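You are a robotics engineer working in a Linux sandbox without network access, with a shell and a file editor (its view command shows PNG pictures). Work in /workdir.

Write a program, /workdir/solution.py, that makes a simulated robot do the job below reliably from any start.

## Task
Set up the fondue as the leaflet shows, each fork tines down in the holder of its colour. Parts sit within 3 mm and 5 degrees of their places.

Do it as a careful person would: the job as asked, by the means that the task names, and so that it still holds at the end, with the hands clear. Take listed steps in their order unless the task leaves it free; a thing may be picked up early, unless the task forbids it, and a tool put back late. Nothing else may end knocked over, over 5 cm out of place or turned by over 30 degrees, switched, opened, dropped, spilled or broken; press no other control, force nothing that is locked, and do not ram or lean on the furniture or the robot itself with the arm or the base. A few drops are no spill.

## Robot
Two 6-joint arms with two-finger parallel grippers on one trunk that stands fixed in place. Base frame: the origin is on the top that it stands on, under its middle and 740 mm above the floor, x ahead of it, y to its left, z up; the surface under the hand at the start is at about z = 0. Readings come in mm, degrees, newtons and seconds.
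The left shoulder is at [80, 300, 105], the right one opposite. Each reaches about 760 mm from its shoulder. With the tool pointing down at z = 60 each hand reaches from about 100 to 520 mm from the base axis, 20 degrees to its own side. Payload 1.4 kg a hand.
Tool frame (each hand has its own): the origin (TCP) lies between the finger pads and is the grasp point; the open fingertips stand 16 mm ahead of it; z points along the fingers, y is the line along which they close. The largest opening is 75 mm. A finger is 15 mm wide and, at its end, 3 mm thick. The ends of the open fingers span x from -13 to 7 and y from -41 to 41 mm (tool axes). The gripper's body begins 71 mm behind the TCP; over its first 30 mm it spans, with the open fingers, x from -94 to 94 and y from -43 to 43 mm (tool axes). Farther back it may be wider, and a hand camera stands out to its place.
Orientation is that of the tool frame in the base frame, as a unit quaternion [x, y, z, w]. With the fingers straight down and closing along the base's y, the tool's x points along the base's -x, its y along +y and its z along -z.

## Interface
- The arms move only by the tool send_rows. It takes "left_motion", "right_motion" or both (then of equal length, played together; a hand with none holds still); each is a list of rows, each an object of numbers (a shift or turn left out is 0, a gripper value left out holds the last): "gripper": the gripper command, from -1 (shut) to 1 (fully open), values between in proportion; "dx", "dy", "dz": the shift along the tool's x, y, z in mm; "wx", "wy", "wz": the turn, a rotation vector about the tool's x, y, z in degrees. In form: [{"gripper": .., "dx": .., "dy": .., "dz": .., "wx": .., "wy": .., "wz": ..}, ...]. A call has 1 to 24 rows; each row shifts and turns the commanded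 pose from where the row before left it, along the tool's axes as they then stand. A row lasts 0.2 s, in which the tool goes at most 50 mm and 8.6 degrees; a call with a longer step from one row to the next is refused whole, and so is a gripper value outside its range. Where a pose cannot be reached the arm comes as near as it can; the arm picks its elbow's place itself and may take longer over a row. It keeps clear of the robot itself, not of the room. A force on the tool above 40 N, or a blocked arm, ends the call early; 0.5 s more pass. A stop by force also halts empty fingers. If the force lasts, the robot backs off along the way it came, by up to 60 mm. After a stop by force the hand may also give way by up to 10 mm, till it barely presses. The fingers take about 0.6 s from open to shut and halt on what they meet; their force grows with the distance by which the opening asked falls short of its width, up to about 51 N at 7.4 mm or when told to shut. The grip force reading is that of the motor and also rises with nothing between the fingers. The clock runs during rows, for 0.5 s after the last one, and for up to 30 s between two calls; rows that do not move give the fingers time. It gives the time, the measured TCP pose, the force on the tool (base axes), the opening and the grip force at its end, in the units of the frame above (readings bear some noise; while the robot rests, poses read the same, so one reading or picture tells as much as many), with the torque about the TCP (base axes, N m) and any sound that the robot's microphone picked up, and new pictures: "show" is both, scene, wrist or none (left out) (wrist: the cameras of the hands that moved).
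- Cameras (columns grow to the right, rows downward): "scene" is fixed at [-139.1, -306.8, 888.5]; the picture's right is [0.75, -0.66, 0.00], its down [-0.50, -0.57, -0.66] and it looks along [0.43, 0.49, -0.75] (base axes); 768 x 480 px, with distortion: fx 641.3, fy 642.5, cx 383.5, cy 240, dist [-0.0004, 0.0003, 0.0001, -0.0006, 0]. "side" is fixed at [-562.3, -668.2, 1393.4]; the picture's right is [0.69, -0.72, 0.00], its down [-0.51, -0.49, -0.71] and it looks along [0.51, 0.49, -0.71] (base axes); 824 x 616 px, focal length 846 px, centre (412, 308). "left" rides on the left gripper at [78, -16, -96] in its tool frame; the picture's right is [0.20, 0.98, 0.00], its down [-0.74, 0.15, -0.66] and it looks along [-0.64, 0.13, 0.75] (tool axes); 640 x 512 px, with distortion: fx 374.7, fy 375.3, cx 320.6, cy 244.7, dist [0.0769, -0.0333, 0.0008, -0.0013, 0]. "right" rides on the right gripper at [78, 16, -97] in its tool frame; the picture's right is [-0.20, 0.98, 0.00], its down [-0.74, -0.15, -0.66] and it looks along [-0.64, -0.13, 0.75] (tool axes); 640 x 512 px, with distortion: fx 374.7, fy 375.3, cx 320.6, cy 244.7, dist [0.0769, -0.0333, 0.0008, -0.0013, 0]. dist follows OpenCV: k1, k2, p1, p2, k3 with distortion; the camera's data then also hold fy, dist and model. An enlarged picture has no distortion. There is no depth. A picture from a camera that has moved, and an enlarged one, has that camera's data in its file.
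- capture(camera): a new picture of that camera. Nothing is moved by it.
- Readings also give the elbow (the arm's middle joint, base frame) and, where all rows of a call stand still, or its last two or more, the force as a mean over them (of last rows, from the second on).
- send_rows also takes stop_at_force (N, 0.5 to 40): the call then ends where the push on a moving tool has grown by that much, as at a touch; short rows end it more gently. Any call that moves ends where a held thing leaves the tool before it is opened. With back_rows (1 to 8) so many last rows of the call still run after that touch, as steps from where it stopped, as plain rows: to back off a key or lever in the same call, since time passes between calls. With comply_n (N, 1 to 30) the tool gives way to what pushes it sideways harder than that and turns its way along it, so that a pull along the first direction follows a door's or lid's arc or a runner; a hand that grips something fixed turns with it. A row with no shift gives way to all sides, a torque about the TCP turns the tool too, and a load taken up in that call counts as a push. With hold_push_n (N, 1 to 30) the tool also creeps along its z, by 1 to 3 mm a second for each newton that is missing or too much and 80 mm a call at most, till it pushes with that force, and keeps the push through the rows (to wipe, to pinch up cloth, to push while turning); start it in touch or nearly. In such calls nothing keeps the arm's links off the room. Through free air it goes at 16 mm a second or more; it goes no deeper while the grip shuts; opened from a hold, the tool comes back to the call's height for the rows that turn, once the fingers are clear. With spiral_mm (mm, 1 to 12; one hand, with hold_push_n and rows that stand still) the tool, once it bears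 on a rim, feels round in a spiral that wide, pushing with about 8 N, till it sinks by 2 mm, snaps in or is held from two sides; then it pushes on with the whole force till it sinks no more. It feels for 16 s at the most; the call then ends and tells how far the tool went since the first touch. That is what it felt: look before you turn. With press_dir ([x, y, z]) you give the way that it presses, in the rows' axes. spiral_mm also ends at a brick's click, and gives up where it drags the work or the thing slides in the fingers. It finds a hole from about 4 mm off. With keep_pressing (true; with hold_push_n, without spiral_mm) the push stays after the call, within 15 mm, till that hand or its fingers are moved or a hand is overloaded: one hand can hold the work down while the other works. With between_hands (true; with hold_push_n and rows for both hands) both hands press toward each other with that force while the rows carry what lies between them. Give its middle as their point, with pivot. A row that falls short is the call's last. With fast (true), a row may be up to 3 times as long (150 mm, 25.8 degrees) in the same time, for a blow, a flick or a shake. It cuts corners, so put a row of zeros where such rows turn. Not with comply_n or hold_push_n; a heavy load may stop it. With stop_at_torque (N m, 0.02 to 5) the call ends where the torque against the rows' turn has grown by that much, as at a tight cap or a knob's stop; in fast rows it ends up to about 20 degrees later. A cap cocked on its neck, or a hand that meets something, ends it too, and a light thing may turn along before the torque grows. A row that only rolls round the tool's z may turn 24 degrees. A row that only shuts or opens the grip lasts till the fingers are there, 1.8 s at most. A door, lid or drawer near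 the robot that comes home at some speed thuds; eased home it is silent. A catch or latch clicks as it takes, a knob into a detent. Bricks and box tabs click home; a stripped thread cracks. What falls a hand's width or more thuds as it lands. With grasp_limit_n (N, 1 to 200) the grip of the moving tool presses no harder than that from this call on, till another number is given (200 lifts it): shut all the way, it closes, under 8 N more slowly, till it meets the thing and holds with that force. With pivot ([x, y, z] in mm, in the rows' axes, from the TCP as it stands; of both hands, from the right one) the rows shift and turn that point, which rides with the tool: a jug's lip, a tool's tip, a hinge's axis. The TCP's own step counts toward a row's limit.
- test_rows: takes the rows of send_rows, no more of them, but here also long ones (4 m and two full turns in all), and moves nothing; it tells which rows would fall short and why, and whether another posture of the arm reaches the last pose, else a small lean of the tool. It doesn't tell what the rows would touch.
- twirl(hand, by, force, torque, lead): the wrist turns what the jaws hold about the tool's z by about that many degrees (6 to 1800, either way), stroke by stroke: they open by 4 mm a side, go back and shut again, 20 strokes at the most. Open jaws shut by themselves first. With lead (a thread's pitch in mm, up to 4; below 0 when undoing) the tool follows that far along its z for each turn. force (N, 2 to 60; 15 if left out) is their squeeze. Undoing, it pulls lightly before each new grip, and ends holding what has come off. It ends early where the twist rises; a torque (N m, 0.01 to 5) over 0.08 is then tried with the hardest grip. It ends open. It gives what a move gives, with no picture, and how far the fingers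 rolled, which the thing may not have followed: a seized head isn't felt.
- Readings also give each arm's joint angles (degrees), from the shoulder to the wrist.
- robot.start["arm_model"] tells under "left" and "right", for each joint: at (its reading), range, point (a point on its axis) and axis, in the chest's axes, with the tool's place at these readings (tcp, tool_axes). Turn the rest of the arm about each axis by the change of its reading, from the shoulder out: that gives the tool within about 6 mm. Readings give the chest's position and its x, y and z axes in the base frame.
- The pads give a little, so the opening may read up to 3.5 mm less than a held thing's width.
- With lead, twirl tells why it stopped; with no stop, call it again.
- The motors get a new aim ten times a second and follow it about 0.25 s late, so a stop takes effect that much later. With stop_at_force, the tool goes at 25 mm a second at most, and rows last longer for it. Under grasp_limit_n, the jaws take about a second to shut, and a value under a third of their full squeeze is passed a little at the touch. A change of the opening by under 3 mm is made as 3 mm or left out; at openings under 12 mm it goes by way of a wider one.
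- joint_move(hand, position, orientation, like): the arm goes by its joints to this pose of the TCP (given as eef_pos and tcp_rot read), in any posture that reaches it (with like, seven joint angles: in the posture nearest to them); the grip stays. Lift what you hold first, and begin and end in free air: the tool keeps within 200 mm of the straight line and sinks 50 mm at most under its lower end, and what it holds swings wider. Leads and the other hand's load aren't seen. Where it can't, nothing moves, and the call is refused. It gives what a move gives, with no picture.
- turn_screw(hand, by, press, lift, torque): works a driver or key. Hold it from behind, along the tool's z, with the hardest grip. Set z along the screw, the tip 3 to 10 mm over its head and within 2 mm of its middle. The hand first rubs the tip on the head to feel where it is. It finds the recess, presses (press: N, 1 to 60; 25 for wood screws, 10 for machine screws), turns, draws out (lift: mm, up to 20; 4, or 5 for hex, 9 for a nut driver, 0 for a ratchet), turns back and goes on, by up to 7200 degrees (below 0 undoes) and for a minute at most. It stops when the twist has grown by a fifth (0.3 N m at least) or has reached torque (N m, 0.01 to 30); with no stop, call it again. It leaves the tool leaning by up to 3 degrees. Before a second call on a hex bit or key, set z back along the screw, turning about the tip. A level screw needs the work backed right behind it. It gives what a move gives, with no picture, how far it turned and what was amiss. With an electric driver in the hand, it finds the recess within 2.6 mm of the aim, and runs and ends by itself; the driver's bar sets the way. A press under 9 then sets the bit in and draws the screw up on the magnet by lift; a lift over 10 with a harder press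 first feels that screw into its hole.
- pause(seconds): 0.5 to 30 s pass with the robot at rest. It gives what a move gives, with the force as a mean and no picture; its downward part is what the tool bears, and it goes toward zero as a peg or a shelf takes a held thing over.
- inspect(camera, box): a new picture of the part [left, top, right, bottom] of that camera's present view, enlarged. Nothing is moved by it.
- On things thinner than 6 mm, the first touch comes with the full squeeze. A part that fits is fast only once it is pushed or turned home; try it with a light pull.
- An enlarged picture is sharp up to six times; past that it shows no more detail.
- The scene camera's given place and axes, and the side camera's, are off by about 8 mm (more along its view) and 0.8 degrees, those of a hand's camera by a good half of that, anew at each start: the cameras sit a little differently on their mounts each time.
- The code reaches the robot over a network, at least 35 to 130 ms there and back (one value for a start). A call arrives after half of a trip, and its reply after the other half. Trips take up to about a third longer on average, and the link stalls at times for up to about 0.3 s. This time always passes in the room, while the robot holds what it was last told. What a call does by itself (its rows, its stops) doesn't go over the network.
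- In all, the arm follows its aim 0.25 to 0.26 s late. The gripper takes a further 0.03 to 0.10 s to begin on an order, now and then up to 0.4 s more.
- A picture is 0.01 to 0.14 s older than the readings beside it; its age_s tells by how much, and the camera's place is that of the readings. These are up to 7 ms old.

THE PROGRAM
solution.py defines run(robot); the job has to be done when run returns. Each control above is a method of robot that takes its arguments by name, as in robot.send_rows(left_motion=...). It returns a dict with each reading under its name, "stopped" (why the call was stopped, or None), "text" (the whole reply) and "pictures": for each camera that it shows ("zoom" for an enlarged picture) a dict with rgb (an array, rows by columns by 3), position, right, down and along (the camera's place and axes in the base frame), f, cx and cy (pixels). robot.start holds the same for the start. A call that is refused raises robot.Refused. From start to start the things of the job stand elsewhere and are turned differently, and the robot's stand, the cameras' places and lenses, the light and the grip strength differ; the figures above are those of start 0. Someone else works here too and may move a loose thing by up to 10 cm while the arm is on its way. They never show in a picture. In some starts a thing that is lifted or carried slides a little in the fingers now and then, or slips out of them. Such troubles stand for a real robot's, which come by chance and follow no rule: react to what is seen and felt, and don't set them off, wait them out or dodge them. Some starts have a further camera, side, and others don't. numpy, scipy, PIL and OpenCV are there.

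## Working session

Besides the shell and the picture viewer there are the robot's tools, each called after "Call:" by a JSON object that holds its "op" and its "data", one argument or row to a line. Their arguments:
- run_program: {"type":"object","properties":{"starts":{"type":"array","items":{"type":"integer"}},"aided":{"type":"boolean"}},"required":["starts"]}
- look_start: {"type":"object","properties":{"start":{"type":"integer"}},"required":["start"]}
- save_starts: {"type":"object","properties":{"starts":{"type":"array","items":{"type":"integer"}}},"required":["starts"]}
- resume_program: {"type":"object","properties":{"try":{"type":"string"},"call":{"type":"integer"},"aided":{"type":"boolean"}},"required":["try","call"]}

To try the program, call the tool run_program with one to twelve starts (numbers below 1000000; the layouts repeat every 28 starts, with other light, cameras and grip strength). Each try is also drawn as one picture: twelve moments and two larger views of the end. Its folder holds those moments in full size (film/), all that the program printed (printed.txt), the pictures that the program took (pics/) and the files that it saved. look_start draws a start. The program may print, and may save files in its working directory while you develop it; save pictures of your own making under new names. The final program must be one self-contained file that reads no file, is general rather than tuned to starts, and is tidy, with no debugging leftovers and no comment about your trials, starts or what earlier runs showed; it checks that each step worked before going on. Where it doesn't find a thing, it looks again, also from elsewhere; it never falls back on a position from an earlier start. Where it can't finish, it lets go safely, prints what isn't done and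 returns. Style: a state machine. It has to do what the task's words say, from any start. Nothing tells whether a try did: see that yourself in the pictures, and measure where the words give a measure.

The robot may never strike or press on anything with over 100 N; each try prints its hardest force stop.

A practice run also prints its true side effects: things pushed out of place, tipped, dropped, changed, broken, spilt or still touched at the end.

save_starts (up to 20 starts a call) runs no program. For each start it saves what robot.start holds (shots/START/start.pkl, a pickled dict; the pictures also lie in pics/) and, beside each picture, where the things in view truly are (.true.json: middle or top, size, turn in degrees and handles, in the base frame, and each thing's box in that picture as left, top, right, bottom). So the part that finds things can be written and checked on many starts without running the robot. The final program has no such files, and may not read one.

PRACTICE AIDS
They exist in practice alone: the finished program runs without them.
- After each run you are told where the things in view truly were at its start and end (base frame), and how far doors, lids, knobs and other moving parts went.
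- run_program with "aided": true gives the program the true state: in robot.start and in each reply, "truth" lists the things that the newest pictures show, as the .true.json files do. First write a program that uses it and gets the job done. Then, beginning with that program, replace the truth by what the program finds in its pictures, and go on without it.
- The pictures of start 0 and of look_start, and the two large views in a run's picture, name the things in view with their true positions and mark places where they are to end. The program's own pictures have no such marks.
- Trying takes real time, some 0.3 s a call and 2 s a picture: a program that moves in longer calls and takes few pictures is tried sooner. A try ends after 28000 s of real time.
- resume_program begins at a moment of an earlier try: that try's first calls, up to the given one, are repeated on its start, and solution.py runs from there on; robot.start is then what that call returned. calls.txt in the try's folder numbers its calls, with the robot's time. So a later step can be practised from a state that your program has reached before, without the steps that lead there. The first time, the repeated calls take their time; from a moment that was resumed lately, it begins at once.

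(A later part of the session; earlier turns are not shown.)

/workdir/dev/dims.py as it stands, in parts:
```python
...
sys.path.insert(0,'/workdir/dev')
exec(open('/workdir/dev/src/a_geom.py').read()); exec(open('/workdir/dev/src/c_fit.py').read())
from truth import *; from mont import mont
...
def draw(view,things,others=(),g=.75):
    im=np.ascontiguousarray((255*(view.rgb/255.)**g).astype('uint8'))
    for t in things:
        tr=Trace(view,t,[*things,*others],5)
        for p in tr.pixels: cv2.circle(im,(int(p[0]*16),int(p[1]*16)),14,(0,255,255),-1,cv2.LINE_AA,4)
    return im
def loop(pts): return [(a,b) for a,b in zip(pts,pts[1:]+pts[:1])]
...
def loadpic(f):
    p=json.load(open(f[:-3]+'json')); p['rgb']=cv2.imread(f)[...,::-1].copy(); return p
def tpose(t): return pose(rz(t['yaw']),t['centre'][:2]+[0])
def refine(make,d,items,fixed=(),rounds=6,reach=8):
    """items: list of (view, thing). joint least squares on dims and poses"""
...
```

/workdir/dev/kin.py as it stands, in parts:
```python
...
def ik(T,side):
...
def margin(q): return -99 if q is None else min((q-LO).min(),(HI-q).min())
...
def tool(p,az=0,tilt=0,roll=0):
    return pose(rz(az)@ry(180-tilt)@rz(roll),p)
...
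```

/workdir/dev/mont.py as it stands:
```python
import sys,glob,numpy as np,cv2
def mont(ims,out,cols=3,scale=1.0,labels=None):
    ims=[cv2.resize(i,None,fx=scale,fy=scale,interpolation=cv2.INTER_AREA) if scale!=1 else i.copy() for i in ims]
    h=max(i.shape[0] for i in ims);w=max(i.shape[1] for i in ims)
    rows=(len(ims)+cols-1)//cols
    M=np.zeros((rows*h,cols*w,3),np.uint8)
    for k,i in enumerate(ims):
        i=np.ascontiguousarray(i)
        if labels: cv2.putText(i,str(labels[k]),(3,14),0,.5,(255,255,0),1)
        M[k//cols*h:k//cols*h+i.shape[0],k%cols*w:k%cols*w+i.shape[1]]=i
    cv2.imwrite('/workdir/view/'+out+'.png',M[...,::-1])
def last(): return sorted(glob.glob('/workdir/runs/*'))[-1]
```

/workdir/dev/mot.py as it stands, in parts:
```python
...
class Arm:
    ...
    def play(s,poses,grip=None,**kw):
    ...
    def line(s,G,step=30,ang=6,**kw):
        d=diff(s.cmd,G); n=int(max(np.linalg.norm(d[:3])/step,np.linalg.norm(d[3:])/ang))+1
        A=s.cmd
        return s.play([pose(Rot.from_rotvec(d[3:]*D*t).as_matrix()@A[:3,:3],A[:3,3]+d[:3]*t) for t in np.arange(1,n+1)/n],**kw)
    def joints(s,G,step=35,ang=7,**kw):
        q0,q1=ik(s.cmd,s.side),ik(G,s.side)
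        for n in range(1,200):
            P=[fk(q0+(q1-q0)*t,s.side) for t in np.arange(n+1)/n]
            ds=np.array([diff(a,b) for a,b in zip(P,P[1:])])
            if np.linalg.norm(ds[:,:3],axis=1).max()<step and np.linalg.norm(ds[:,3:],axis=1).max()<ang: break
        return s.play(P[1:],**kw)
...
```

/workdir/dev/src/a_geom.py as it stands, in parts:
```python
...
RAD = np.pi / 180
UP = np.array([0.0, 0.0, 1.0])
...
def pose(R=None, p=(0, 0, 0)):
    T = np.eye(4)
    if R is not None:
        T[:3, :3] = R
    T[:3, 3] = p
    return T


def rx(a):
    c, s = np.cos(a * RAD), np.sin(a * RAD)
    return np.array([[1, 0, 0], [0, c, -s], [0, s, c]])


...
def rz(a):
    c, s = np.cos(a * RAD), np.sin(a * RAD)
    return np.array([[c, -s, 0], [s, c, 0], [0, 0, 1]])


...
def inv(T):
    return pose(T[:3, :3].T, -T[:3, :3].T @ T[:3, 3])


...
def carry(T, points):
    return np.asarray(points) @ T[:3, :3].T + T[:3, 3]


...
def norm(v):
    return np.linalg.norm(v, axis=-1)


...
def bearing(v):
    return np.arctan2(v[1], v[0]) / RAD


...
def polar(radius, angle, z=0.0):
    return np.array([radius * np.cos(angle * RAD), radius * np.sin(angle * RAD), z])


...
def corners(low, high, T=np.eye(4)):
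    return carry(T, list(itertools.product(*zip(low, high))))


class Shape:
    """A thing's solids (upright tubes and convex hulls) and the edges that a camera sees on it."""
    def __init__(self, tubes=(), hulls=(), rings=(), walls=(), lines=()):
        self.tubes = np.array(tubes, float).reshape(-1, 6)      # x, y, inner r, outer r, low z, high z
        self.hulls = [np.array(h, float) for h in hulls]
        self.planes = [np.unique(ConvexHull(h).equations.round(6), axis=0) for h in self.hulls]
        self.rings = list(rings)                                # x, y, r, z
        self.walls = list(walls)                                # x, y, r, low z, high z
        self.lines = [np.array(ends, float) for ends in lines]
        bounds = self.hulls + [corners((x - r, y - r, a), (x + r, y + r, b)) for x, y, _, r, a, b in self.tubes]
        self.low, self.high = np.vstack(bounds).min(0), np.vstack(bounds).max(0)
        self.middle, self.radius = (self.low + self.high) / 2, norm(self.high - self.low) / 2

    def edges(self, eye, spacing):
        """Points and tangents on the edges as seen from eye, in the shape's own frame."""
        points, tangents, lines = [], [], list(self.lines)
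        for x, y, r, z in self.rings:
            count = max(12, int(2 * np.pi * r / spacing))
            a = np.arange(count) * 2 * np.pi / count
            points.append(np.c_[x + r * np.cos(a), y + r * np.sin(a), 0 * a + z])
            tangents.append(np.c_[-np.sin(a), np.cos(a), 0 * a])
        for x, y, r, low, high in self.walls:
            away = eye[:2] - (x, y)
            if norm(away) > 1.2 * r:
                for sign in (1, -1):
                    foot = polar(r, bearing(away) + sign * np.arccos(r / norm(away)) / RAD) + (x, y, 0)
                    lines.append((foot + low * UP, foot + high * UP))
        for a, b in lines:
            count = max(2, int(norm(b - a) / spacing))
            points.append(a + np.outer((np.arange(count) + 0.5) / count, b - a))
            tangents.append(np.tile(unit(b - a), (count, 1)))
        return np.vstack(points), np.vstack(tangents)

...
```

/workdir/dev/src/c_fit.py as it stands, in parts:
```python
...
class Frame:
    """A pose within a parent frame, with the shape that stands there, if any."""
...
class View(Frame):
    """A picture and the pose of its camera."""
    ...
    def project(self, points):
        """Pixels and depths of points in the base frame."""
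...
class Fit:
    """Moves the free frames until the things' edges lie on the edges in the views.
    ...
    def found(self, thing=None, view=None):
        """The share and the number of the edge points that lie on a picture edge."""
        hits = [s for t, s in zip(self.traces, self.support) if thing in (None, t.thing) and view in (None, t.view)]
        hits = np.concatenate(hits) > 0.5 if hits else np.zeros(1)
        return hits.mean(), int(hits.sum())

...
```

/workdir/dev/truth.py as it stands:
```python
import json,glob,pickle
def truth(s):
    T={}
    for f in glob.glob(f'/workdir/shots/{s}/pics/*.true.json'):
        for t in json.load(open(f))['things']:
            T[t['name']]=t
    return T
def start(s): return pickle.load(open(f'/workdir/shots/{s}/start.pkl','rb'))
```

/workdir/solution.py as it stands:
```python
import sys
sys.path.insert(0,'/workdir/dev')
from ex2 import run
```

View /workdir/view/a.png

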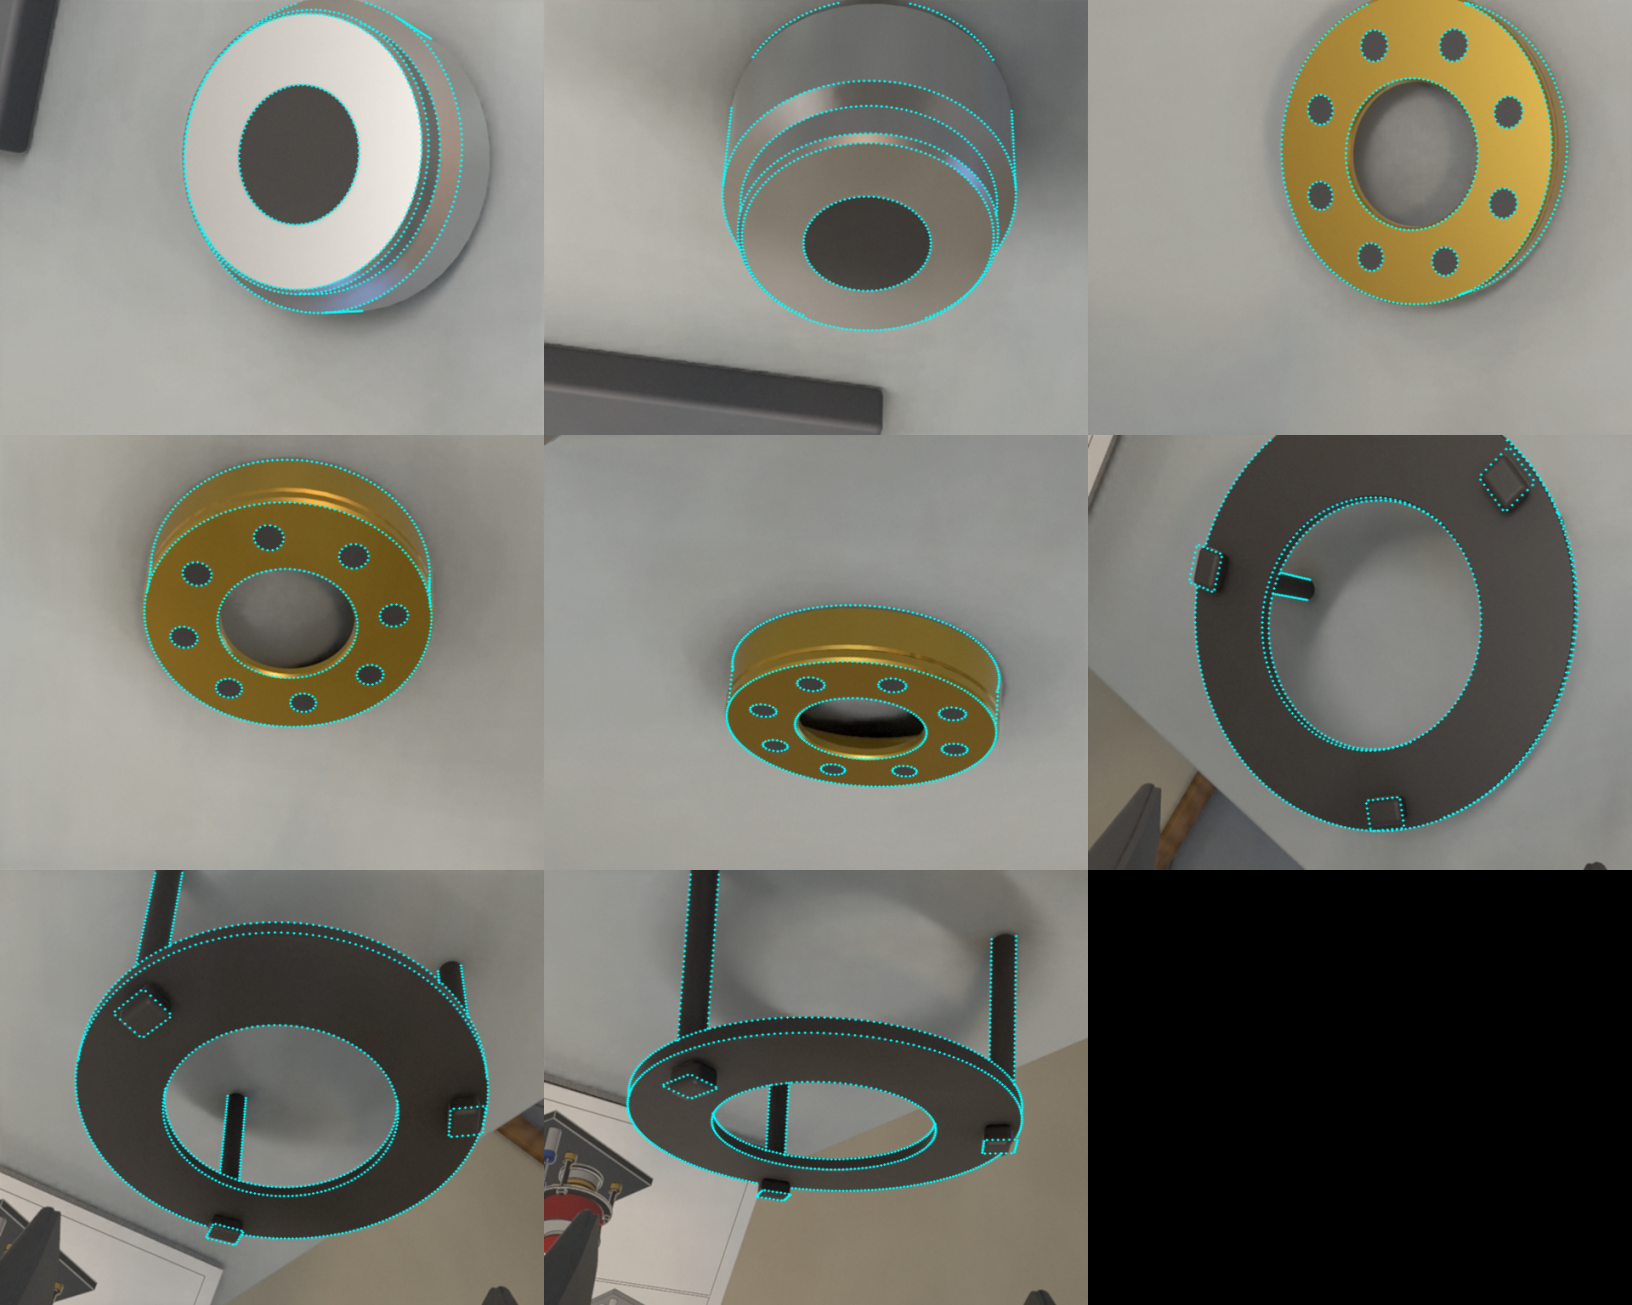

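```bash
cd /workdir/dev; python3 d2.py pot guard lid | grep -v '^$' | awk '/^rms/{l=$0;next}{print l; print}'; cp ../view/a.png ../view/b.png; python3 -c "
from dims import *
L=pickle.load(open('../runs/006_start0/log.pkl','rb'))
f=lambda i,x,y:cv2.resize(np.clip(i[y:y+200,x:x+330].astype(float)*2.2,0,255).astype('uint8'),None,fx=2.4,fy=2.4,interpolation=cv2.INTER_CUBIC)
mont([f(L[0]['zoom']['rgb'],200,180),f(L[1]['zoom']['rgb'],300,50)],'a',2)
"
```

```text
rms 0.29 ri=50.28(0.02) rb=50.31(1.83) rw=52.40(0.08) zt=54.96(0.70) ew=15.45(0.05) el=68.38(0.07) e0=40.90(0.71) e1=45.22(0.71)
fondue pot [array([ 0.3,  9.9, 13.6,  1. , -1.5,  2.6]), array([-2.1, 10.7,  3.7,  0.6, -0.1,  2.5]), array([ 6. , 15.6,  7.5,  0.3, -2.3,  3.1])]
rms 0.37 ri=31.78(0.02) ro=31.75(0.02) z0=2.58(0.08) z1=7.78(0.05) z2=13.50(0.05) z3=13.44(0.05)
splash guard [array([ 1.9, 10.3, -1.2,  1.6, -0.5,  0.5]), array([ 4.7,  9.6,  3.6,  1.2, -1.4, -0.5]), array([-2.2,  8.7, 11.9,  0.9, -1.7,  0.1])]
rms 0.23 z0=5.58(0.07) z1=8.68(0.06) kr=10.85(0.02) k0=19.77(0.10) nr=4.78(1.83)
fondue lid [array([-8.1, 10.9, -5. ,  0.9,  1.2,  0.9]), array([-2.1, 14.9,  1.5,  1.6,  0. ,  0. ]), array([-9.6, 10. , -2.8, -0.3,  0.9,  0.2])]
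```

View /workdir/view/a.png

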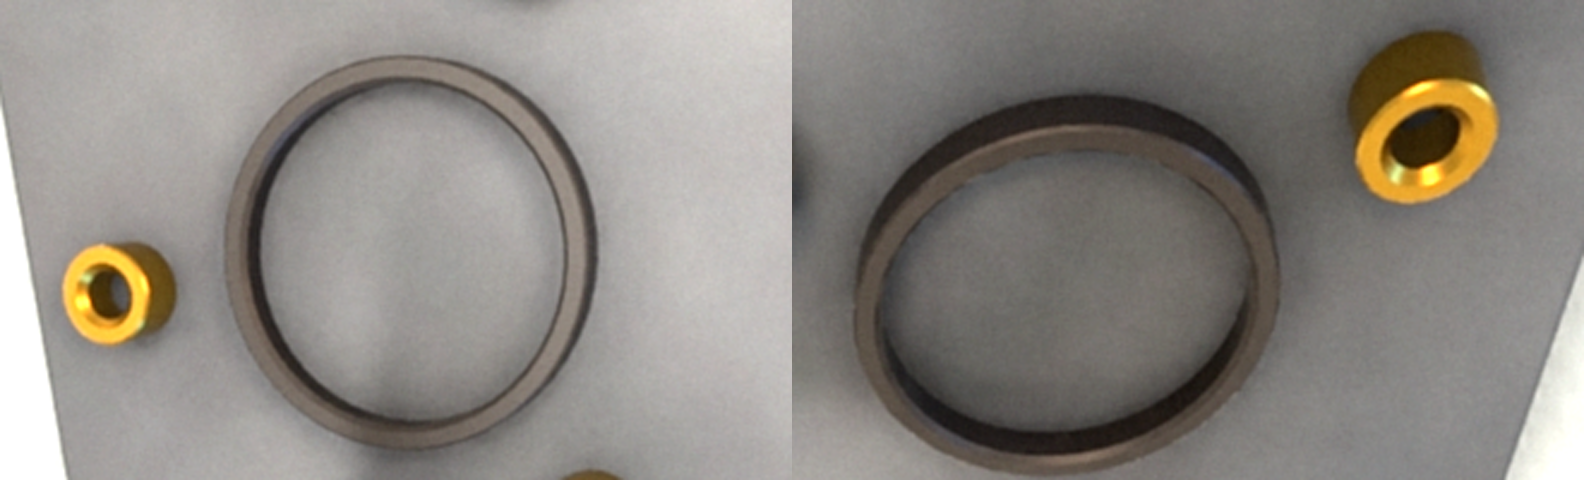

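View /workdir/view/b.png

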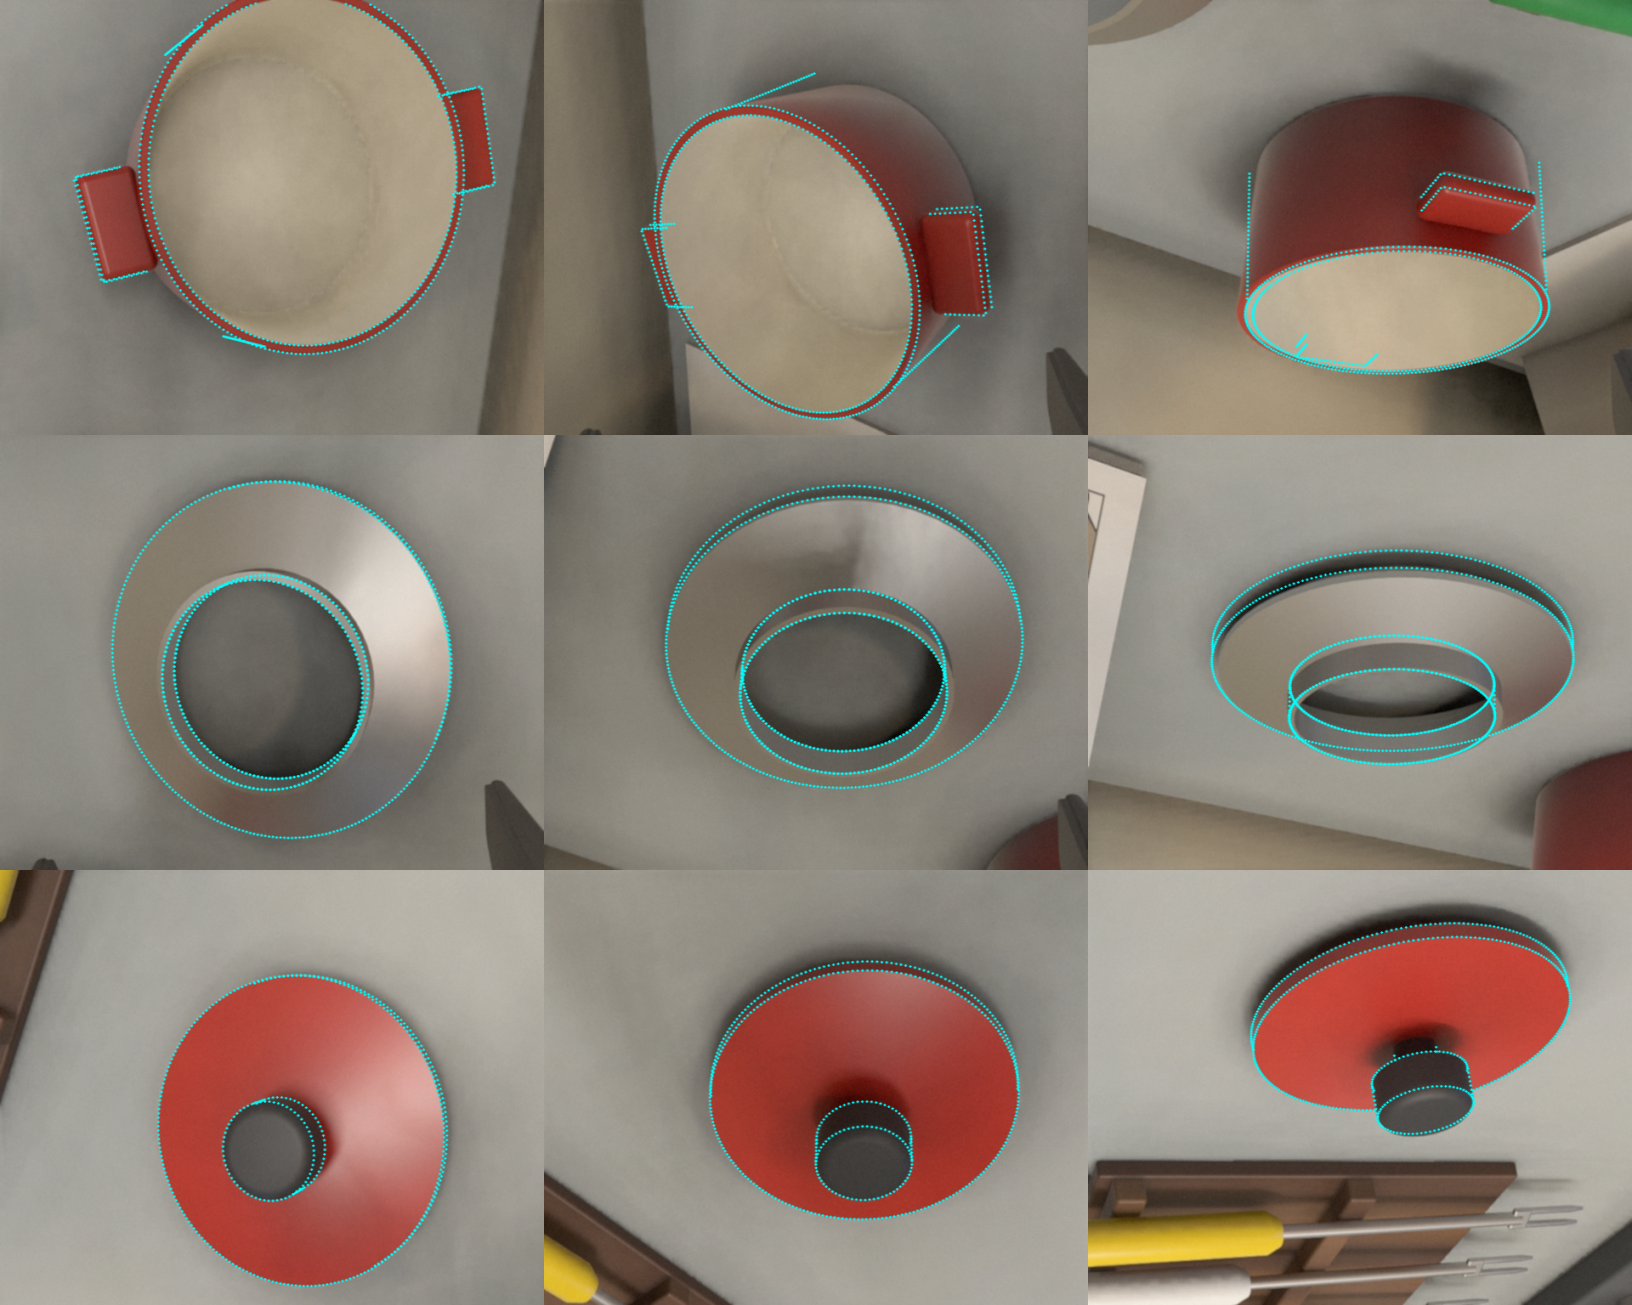

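```bash
cd /workdir/dev; python3 - <<'E'
s=open('src/a_geom.py').read()
s=s.replace('''# x, y, r, low z, high z
        self.lines''','''# x, y, low r, low z, high r, high z
        self.lines''')
s=s.replace('''        for x, y, r, low, high in self.walls:
            away = eye[:2] - (x, y)
            if norm(away) > 1.2 * r:
                for sign in (1, -1):
                    foot = polar(r, bearing(away) + sign * np.arccos(r / norm(away)) / RAD) + (x, y, 0)
                    lines.append((foot + low * UP, foot + high * UP))
''','''        for x, y, r0, z0, r1, z1 in self.walls:
            away, level_r = eye[:2] - (x, y), r0 + (r1 - r0) * (eye[2] - z0) / (z1 - z0)
            if norm(away) > 1.1 * abs(level_r):
                for sign in (1, -1):
                    angle = bearing(away) + sign * np.arccos(level_r / norm(away)) / RAD
                    lines.append((polar(r0, angle, z0) + (x, y, 0), polar(r1, angle, z1) + (x, y, 0)))
''')
open('src/a_geom.py','w').write(s)
E
cat > d3.py <<'E'
from dims import *
L=pickle.load(open('../runs/006_start0/log.pkl','rb'))
W=lambda x,y,r,a,b:(x,y,r,a,r,b)
def slate(d):
    c=-25; t=12; e=d['e']
    S=[(c+polar(56,a)[0],polar(56,a)[1]) for a in (90,210,330)]
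    H=[(82,38*k) for k in (-1.5,-.5,.5,1.5)]
    rect=lambda z:loop([(x*(105-e),y*(80-e),z) for x,y in((-1,-1),(1,-1),(1,1),(-1,1))])
    return Shape(tubes=[(c,0,29.6,32.2,t,17)]+[(x,y,0,8,t,d['sz']) for x,y in S]+[(x,y,0,8.8,t,67) for x,y in H]+[(x,y,0,10,d['cz'],d['hz']) for x,y in H],
      hulls=[corners((-104,-79,1),(104,79,11.5))],
      rings=[(c,0,d['ri'],d['rz']),(c,0,d['ro'],d['rz2']),(c,0,d['ri2'],t),(c,0,d['ro2'],t)]+[(x,y,r,z) for x,y in S for r,z in((d['so'],d['sz']),(d['so2'],t))]+[(x,y,r,z) for x,y in H for r,z in((d['co'],d['hz']),(d['co'],d['cz']))],
      walls=[W(x,y,d['so2'],t,d['sz']) for x,y in S]+[W(x,y,d['co'],d['cz'],d['hz']) for x,y in H]+[W(x,y,d['hr'],t,d['cz']) for x,y in H],lines=rect(d['tz'])+rect(d['b']))
def burner(d): return Shape([(0,0,0,26,1,d['z1']),(0,0,0,d['r2'],1,d['z3']),(0,0,0,d['r3'],1,32)],rings=[(0,0,d['r0'],d['z0']),(0,0,28,d['z1']),(0,0,d['r2'],d['z2']),(0,0,d['r2'],d['z3']),(0,0,d['r3'],32),(0,0,d['rd'],32.1)],walls=[W(0,0,28,2,d['z1'])])
def stand(d):
    P=[polar(56,a)[:2] for a in (90,210,330)]
    lug=[corners((d['l0'],-d['lw'],d['z1']),(d['l1'],d['lw'],d['lz']),pose(rz(a))) for a in (90,210,330)]
    ln=[]
    for c in lug: ln+=loop([c[i] for i in (1,3,7,5)])
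    return Shape([(0,0,d['ri'],62,d['z0'],d['z1'])]+[(x,y,0,3.5,.5,d['z0']) for x,y in P],lug,rings=[(0,0,r,z) for r in (d['ri'],62) for z in (d['z0'],d['z1'])]+[(x,y,3.6,0.2) for x,y in P],walls=[W(x,y,d['lr'],0,d['z0']) for x,y in P],lines=ln)
def pot(d):
    ears=[corners((-d['ew'],53,d['e0']),(d['ew'],d['el'],d['e1']),pose(rz(a))) for a in (0,180)]
    ln=[]
    for a in (0,180):
        for z in (d['e0'],d['e1']):
            P=carry(pose(rz(a)),[(-d['ew'],54,z),(-d['ew'],d['el'],z),(d['ew'],d['el'],z),(d['ew'],54,z)]); ln+=list(zip(P,P[1:]))
    k=(53-d['rw'])/56
    return Shape([(0,0,d['rw']-2.6+k*(z+14),d['rw']+k*z-.3,max(z,1),z+14) for z in (0,14,28,42)]+[(0,0,0,45,1,4)],ears,rings=[(0,0,53,56),(0,0,d['ri'],56),(0,0,d['rw'],d['zb'])],walls=[(0,0,d['rw'],0,53,56)],lines=ln)
def guard(d): return Shape([(0,0,d['ri'],d['ro'],d['z2'],24),(0,0,50,56,d['z0'],d['z1']),(0,0,40,45,d['z1'],d['z1']+3),(0,0,34,40,d['z1']+3,d['z1']+5)],rings=[(0,0,56,d['z0']),(0,0,56,d['z1']),(0,0,d['ro'],d['z2']),(0,0,d['ro'],24),(0,0,d['ri'],24),(0,0,d['ri'],d['z3'])],walls=[W(0,0,d['ro'],d['z2'],24)])
def fork(d):
    # z from tip (0) to the handle's end (157); tines spread along x
    w=d['w']
    return Shape([(0,0,0,d['hr']-.3,d['h1'],d['h2']),(0,0,0,1.5,22,d['h0'])],rings=[(0,0,d['r0'],d['h0']),(0,0,d['hr'],d['h1']),(0,0,d['r3'],d['h3'])],walls=[W(0,0,d['hr'],d['h1'],d['h2']),W(0,0,d['sr'],25,d['h0']),(0,0,d['r0'],d['h0'],d['hr'],d['h1'])],
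      lines=[((s*w,0,4),(s*w,0,d['t1'])) for s in(1,-1)]+[((s*d['wi'],0,4),(s*d['wi'],0,16)) for s in(1,-1)]+[((-w,0,d['t1']),(w,0,d['t1']))])
def fpose(t): return pose(rz(t['yaw'])@rx(t['tilt']),t['centre'])@pose(None,(0,0,-78.5))
S=[('fondue slate',slate,dict(ri=29.3,ro=32.7,ri2=29.2,ro2=33,rz=17,rz2=18,so=8.3,so2=8.5,sz=24,hr=9,co=10.4,cz=57,hz=68,e=.3,tz=12,b=.5),(),[5]),
('fondue burner',burner,dict(r0=27.6,z0=0.3,z1=22,r2=24.4,z2=24,z3=30.6,r3=23.5,rd=12),('r0',),[]),
('pot stand',stand,dict(ri=36,z0=61,z1=65,lr=3.85,l0=52,l1=60,lw=5.7,lz=70.5),(),[]),
('fondue pot',pot,dict(ri=50.3,rw=47.5,zb=.5,ew=15.5,el=69.5,e0=40,e1=46),(),[7]),
('splash guard',guard,dict(ri=31.8,ro=34,z0=6,z1=8,z2=16,z3=14),(),[7])]
if __name__=='__main__':
  ims=[]
  for name,make,d,fixed,extra in S:
    items=[(View(loadpic('../runs/003_start2/pics/00%d_zoom.png'%k)),Frame(tpose(truth(2)[name]),make(d))) for k in extra]
    items+=[(View(l['zoom']),Frame(tpose(truth(0)[name]),make(d))) for l in L if l['name']==name]
    for it in range(2):
        for v,t in items:
            F=Fit([v],[t],{t:[10,10,10,2,2,4] if it==0 else [2,2,2,1,1,1]},starts=200)
        refine(make,d,items,fixed,reach=4.5)
    print(name)
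    if name in('fondue pot','splash guard'): ims+=[draw(v,[t])[:,-640:] for v,t in items[-2:]]
  d=dict(w=4,wi=2,t1=22,hr=6,sr=2,h0=90,h1=94,h2=154,h3=156.3,r3=5,r0=3.5)
  items=[]
  for c in ('white','blue','yellow'):
    items+=[(View(loadpic('../runs/003_start2/pics/006_zoom.png')),Frame(fpose(truth(2)[c+' fondue fork']),fork(d)))]
    items+=[(View(l['zoom']),Frame(fpose(truth(0)[c+' fondue fork']),fork(d))) for l in L if 'fork' in l['name'] and l['el']<60]
  for it in range(2):
      for v,t in items:
          F=Fit([v],[t],{t:[8,8,8,2,1,3] if it==0 else [2,2,2,1,1,1]},starts=200)
      refine(fork,d,items,('h3',),reach=4.5)
  ims+=[draw(v,[t])[:,:640] for v,t in items[:2]]
  mont(ims,'a',3,.9)
E
python3 d3.py | awk '/^rms/{l=$0;next}{print l; print}END{print l}'
```

```text
rms 0.29 ri=30.12(0.06) ro=31.12(1.83) ri2=29.26(0.08) ro2=32.75(0.06) rz=17.01(0.09) rz2=16.72(1.83) so=8.82(0.04) so2=8.64(0.05) sz=23.14(0.09) hr=8.95(0.04) co=10.36(0.03) cz=54.20(0.12) hz=65.24(0.11) e=0.16(0.05) tz=10.70(0.11) b=-1.29(0.16)
fondue slate
rms 0.24 z0=0.68(0.08) z1=21.91(0.05) r2=24.51(0.02) z2=24.02(0.06) z3=30.94(0.03) r3=23.51(0.02) rd=11.92(0.02)
fondue burner
rms 0.32 ri=36.06(0.02) z0=59.04(0.12) z1=63.06(0.12) lr=3.83(0.02) l0=50.02(0.18) l1=58.82(0.10) lw=5.65(0.12) lz=69.50(0.15)
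pot stand
rms 0.23 ri=50.28(0.02) rw=47.03(0.12) zb=2.85(0.32) ew=15.45(0.04) el=68.60(0.07) e0=42.62(0.13) e1=45.73(0.15)
fondue pot
rms 0.23 ri=31.83(0.02) ro=34.00(0.02) z0=6.84(0.06) z1=8.89(0.05) z2=16.12(0.05) z3=13.93(0.05)
splash guard
rms 0.2 w=2.62(0.13) wi=2.69(0.17) t1=21.26(0.53) hr=5.97(0.03) sr=1.75(0.04) h0=91.52(0.31) h1=95.21(0.30) h2=153.99(1.83) r3=3.53(0.63) r0=4.09(0.14)
```

View /workdir/view/a.png

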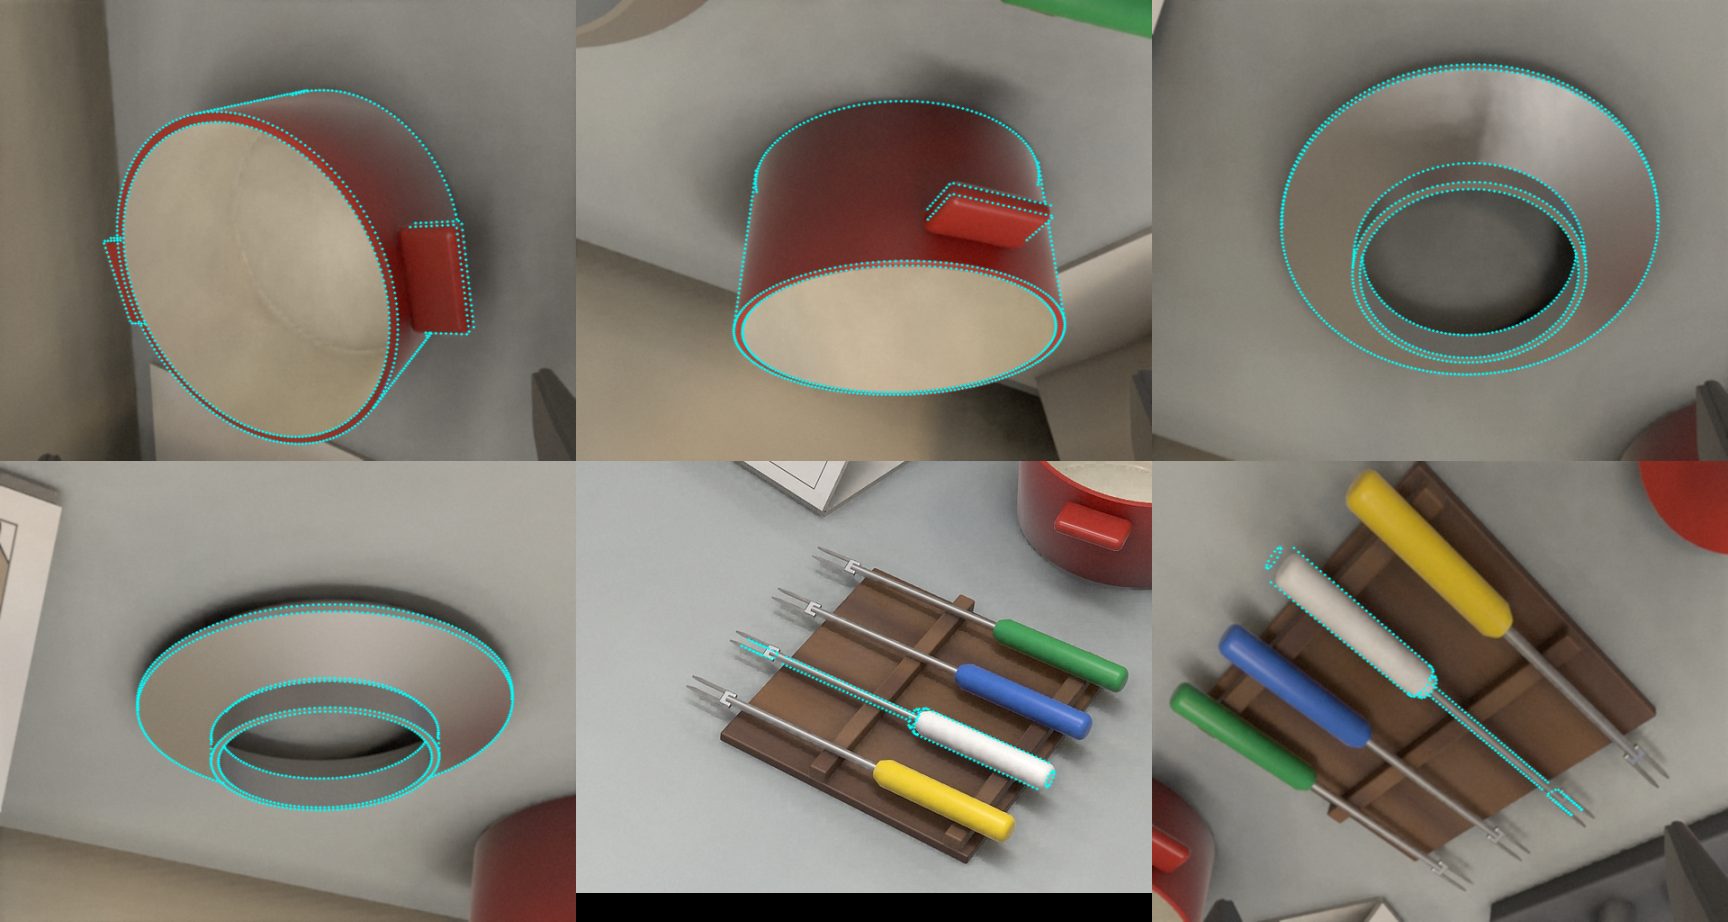

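```bash
cd /workdir/dev; python3 -c "
from d3 import *
d=dict(w=3.3,wi=2.0,t1=22,hr=6,sr=1.75,h0=91,h1=95,h2=154,h3=156.3,r3=4.5,r0=3.5)
ims=[]
for v,s in ((View(loadpic('../runs/003_start2/pics/006_zoom.png')),2),(View(L[-2]['zoom']),0)):
    fs=[Frame(fpose(truth(s)[c+' fondue fork']),fork(d)) for c in ('white','blue','yellow','green')]
    W0=v.T.copy(); G=Frame(pose(None,fs[0].T[:3,3]))
    for f in fs: f.parent=G; f.T=inv(G.T)@f.T
    F=Fit([v],fs,{G:[8,8,8,1.5,1.5,2]},starts=300); print(F.found())
    T=fs[2].world
    z,x=np.meshgrid(np.arange(-10,170,.1),np.arange(-12,12,.1))
    px=v.project(carry(T,np.stack([x,0*x,z],-1).reshape(-1,3)))[0].reshape(*z.shape,2).astype('float32')
    im=cv2.remap(v.rgb,px,None,cv2.INTER_CUBIC)
    for k in range(0,1800,100): cv2.line(im,(k,0),(k,25),(255,0,0)); cv2.putText(im,str(k//10-10),(k+2,20),0,.5,(255,0,0))
    for k in range(0,240,10): cv2.line(im,(0,k),(20+20*(k==120),k),(255,0,0))
    ims.append(im)
mont(ims,'a',1)
"
```

```text
(np.float64(0.5511265164644714), 318)
(np.float64(0.4567901234567901), 296)
```

View /workdir/view/a.png

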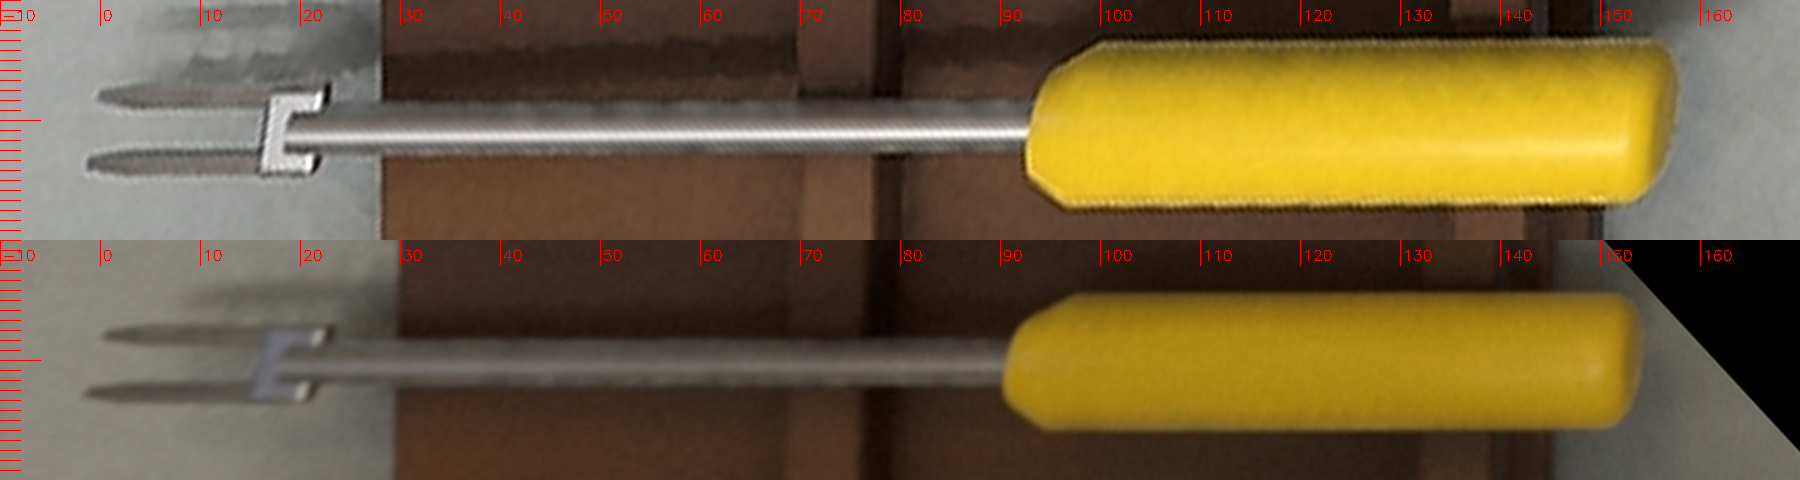

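```bash
cd /workdir/dev
cat > src/b_shapes.py <<'E'
# ---------------------------------------------------------------- the parts of the set

def loop(points):
    return list(zip(points, [*points[1:], points[0]]))


def outline(x, y, z):
    return loop([(-x, -y, z), (x, -y, z), (x, y, z), (-x, y, z)])


def wall(x, y, r, low, high):
    return x, y, r, low, r, high


SLATE_TOP, HOLDER_TOP, SOCKET_TOP = 14.0, 67.6, 25.2
SEAT = np.array([-25.0, 0.0, 0.0])
LEG_ANGLES = (90, 210, 330)
LEGS = [tuple(polar(56, a)[:2]) for a in LEG_ANGLES]
SOCKETS = [(x + SEAT[0], y) for x, y in LEGS]
HOLDERS = [(82.0, y) for y in (-57.0, -19.0, 19.0, 57.0)]

SLATE = Shape(
    tubes=[(SEAT[0], 0, 30, 32.2, 14, 18.5), *[(x, y, 0, 8.4, 14, SOCKET_TOP) for x, y in SOCKETS],
           *[(x, y, 0, 8.9, 14, 60) for x, y in HOLDERS], *[(x, y, 0, 10.3, 56.5, HOLDER_TOP) for x, y in HOLDERS]],
    hulls=[corners((-104.5, -79.5, 1), (104.5, 79.5, 12.6))],
    rings=[(SEAT[0], 0, 30.1, 19), (SEAT[0], 0, 29.3, 14), (SEAT[0], 0, 32.8, 14),
           *[(x, y, 8.7, z) for x, y in SOCKETS for z in (14, SOCKET_TOP)],
           *[(x, y, 10.4, z) for x, y in HOLDERS for z in (56.3, HOLDER_TOP)]],
    walls=[*[wall(x, y, 8.6, 14, SOCKET_TOP) for x, y in SOCKETS], *[wall(x, y, 9, 14, 56) for x, y in HOLDERS],
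           *[wall(x, y, 10.4, 56.3, HOLDER_TOP) for x, y in HOLDERS]],
    lines=outline(104.8, 79.8, 12.7) + outline(104.8, 79.8, 0.7))
E
cat > ex3.py <<'E'
from mot import *
from truth import truth
import os
def poses(L,T,n):
    rng=np.random.default_rng(1); out=[]
    P=np.array(T['fondue slate']['centre'][:2]+[20.]); az0=np.degrees(np.arctan2(300-P[1],60-P[0]))
    while len(out)<n:
        G=tool(P+[rng.uniform(-130,30),rng.uniform(-110,110),rng.uniform(85,200)],az0+180+rng.uniform(-100,100),rng.uniform(-15,30),rng.uniform(-25,25))
        if margin(ik(G,'left'))<4 or G[0,3]>480: continue
        x=inv(G@L.X)@np.r_[P,1]
        if abs(x[0]/x[2])<.45 and -.45<x[1]/x[2]<.1: out.append(G)
    return out
def run(robot):
    import sys
    s=int(os.getcwd().split('start')[-1]); T=truth(s)
    L=Arm(robot,'left'); log=[]
    def snap(tag):
        r=L.last; log.append(dict(tag=tag,T=L.T,q=L.q,cmd=L.cmd,pic=r['pictures']['left'],F=r['left_force'],M=r['left_torque'],gap=r['left_finger_gap']))
    L.joints(tool([330,280,190],0,20))
    for i,G in enumerate(poses(L,T,26)):
        L.joints(G); L.play([L.cmd]*5,show='wrist',grip=(1,-1,0,-.6)[i%4]); snap('big')
        if i in(0,1):
            for ax in (0,1,2):
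                for d in (2,2,2,-2,-2,-2,-2,2):
                    G=L.cmd.copy(); G[ax,3]+=d; L.play([G]*3,show='wrist'); snap('small%d'%ax)
    pickle.dump(log,open('log.pkl','wb'))
E
sed -i 's/ex2/ex3/' ../solution.py
```

```text
(no output)
```

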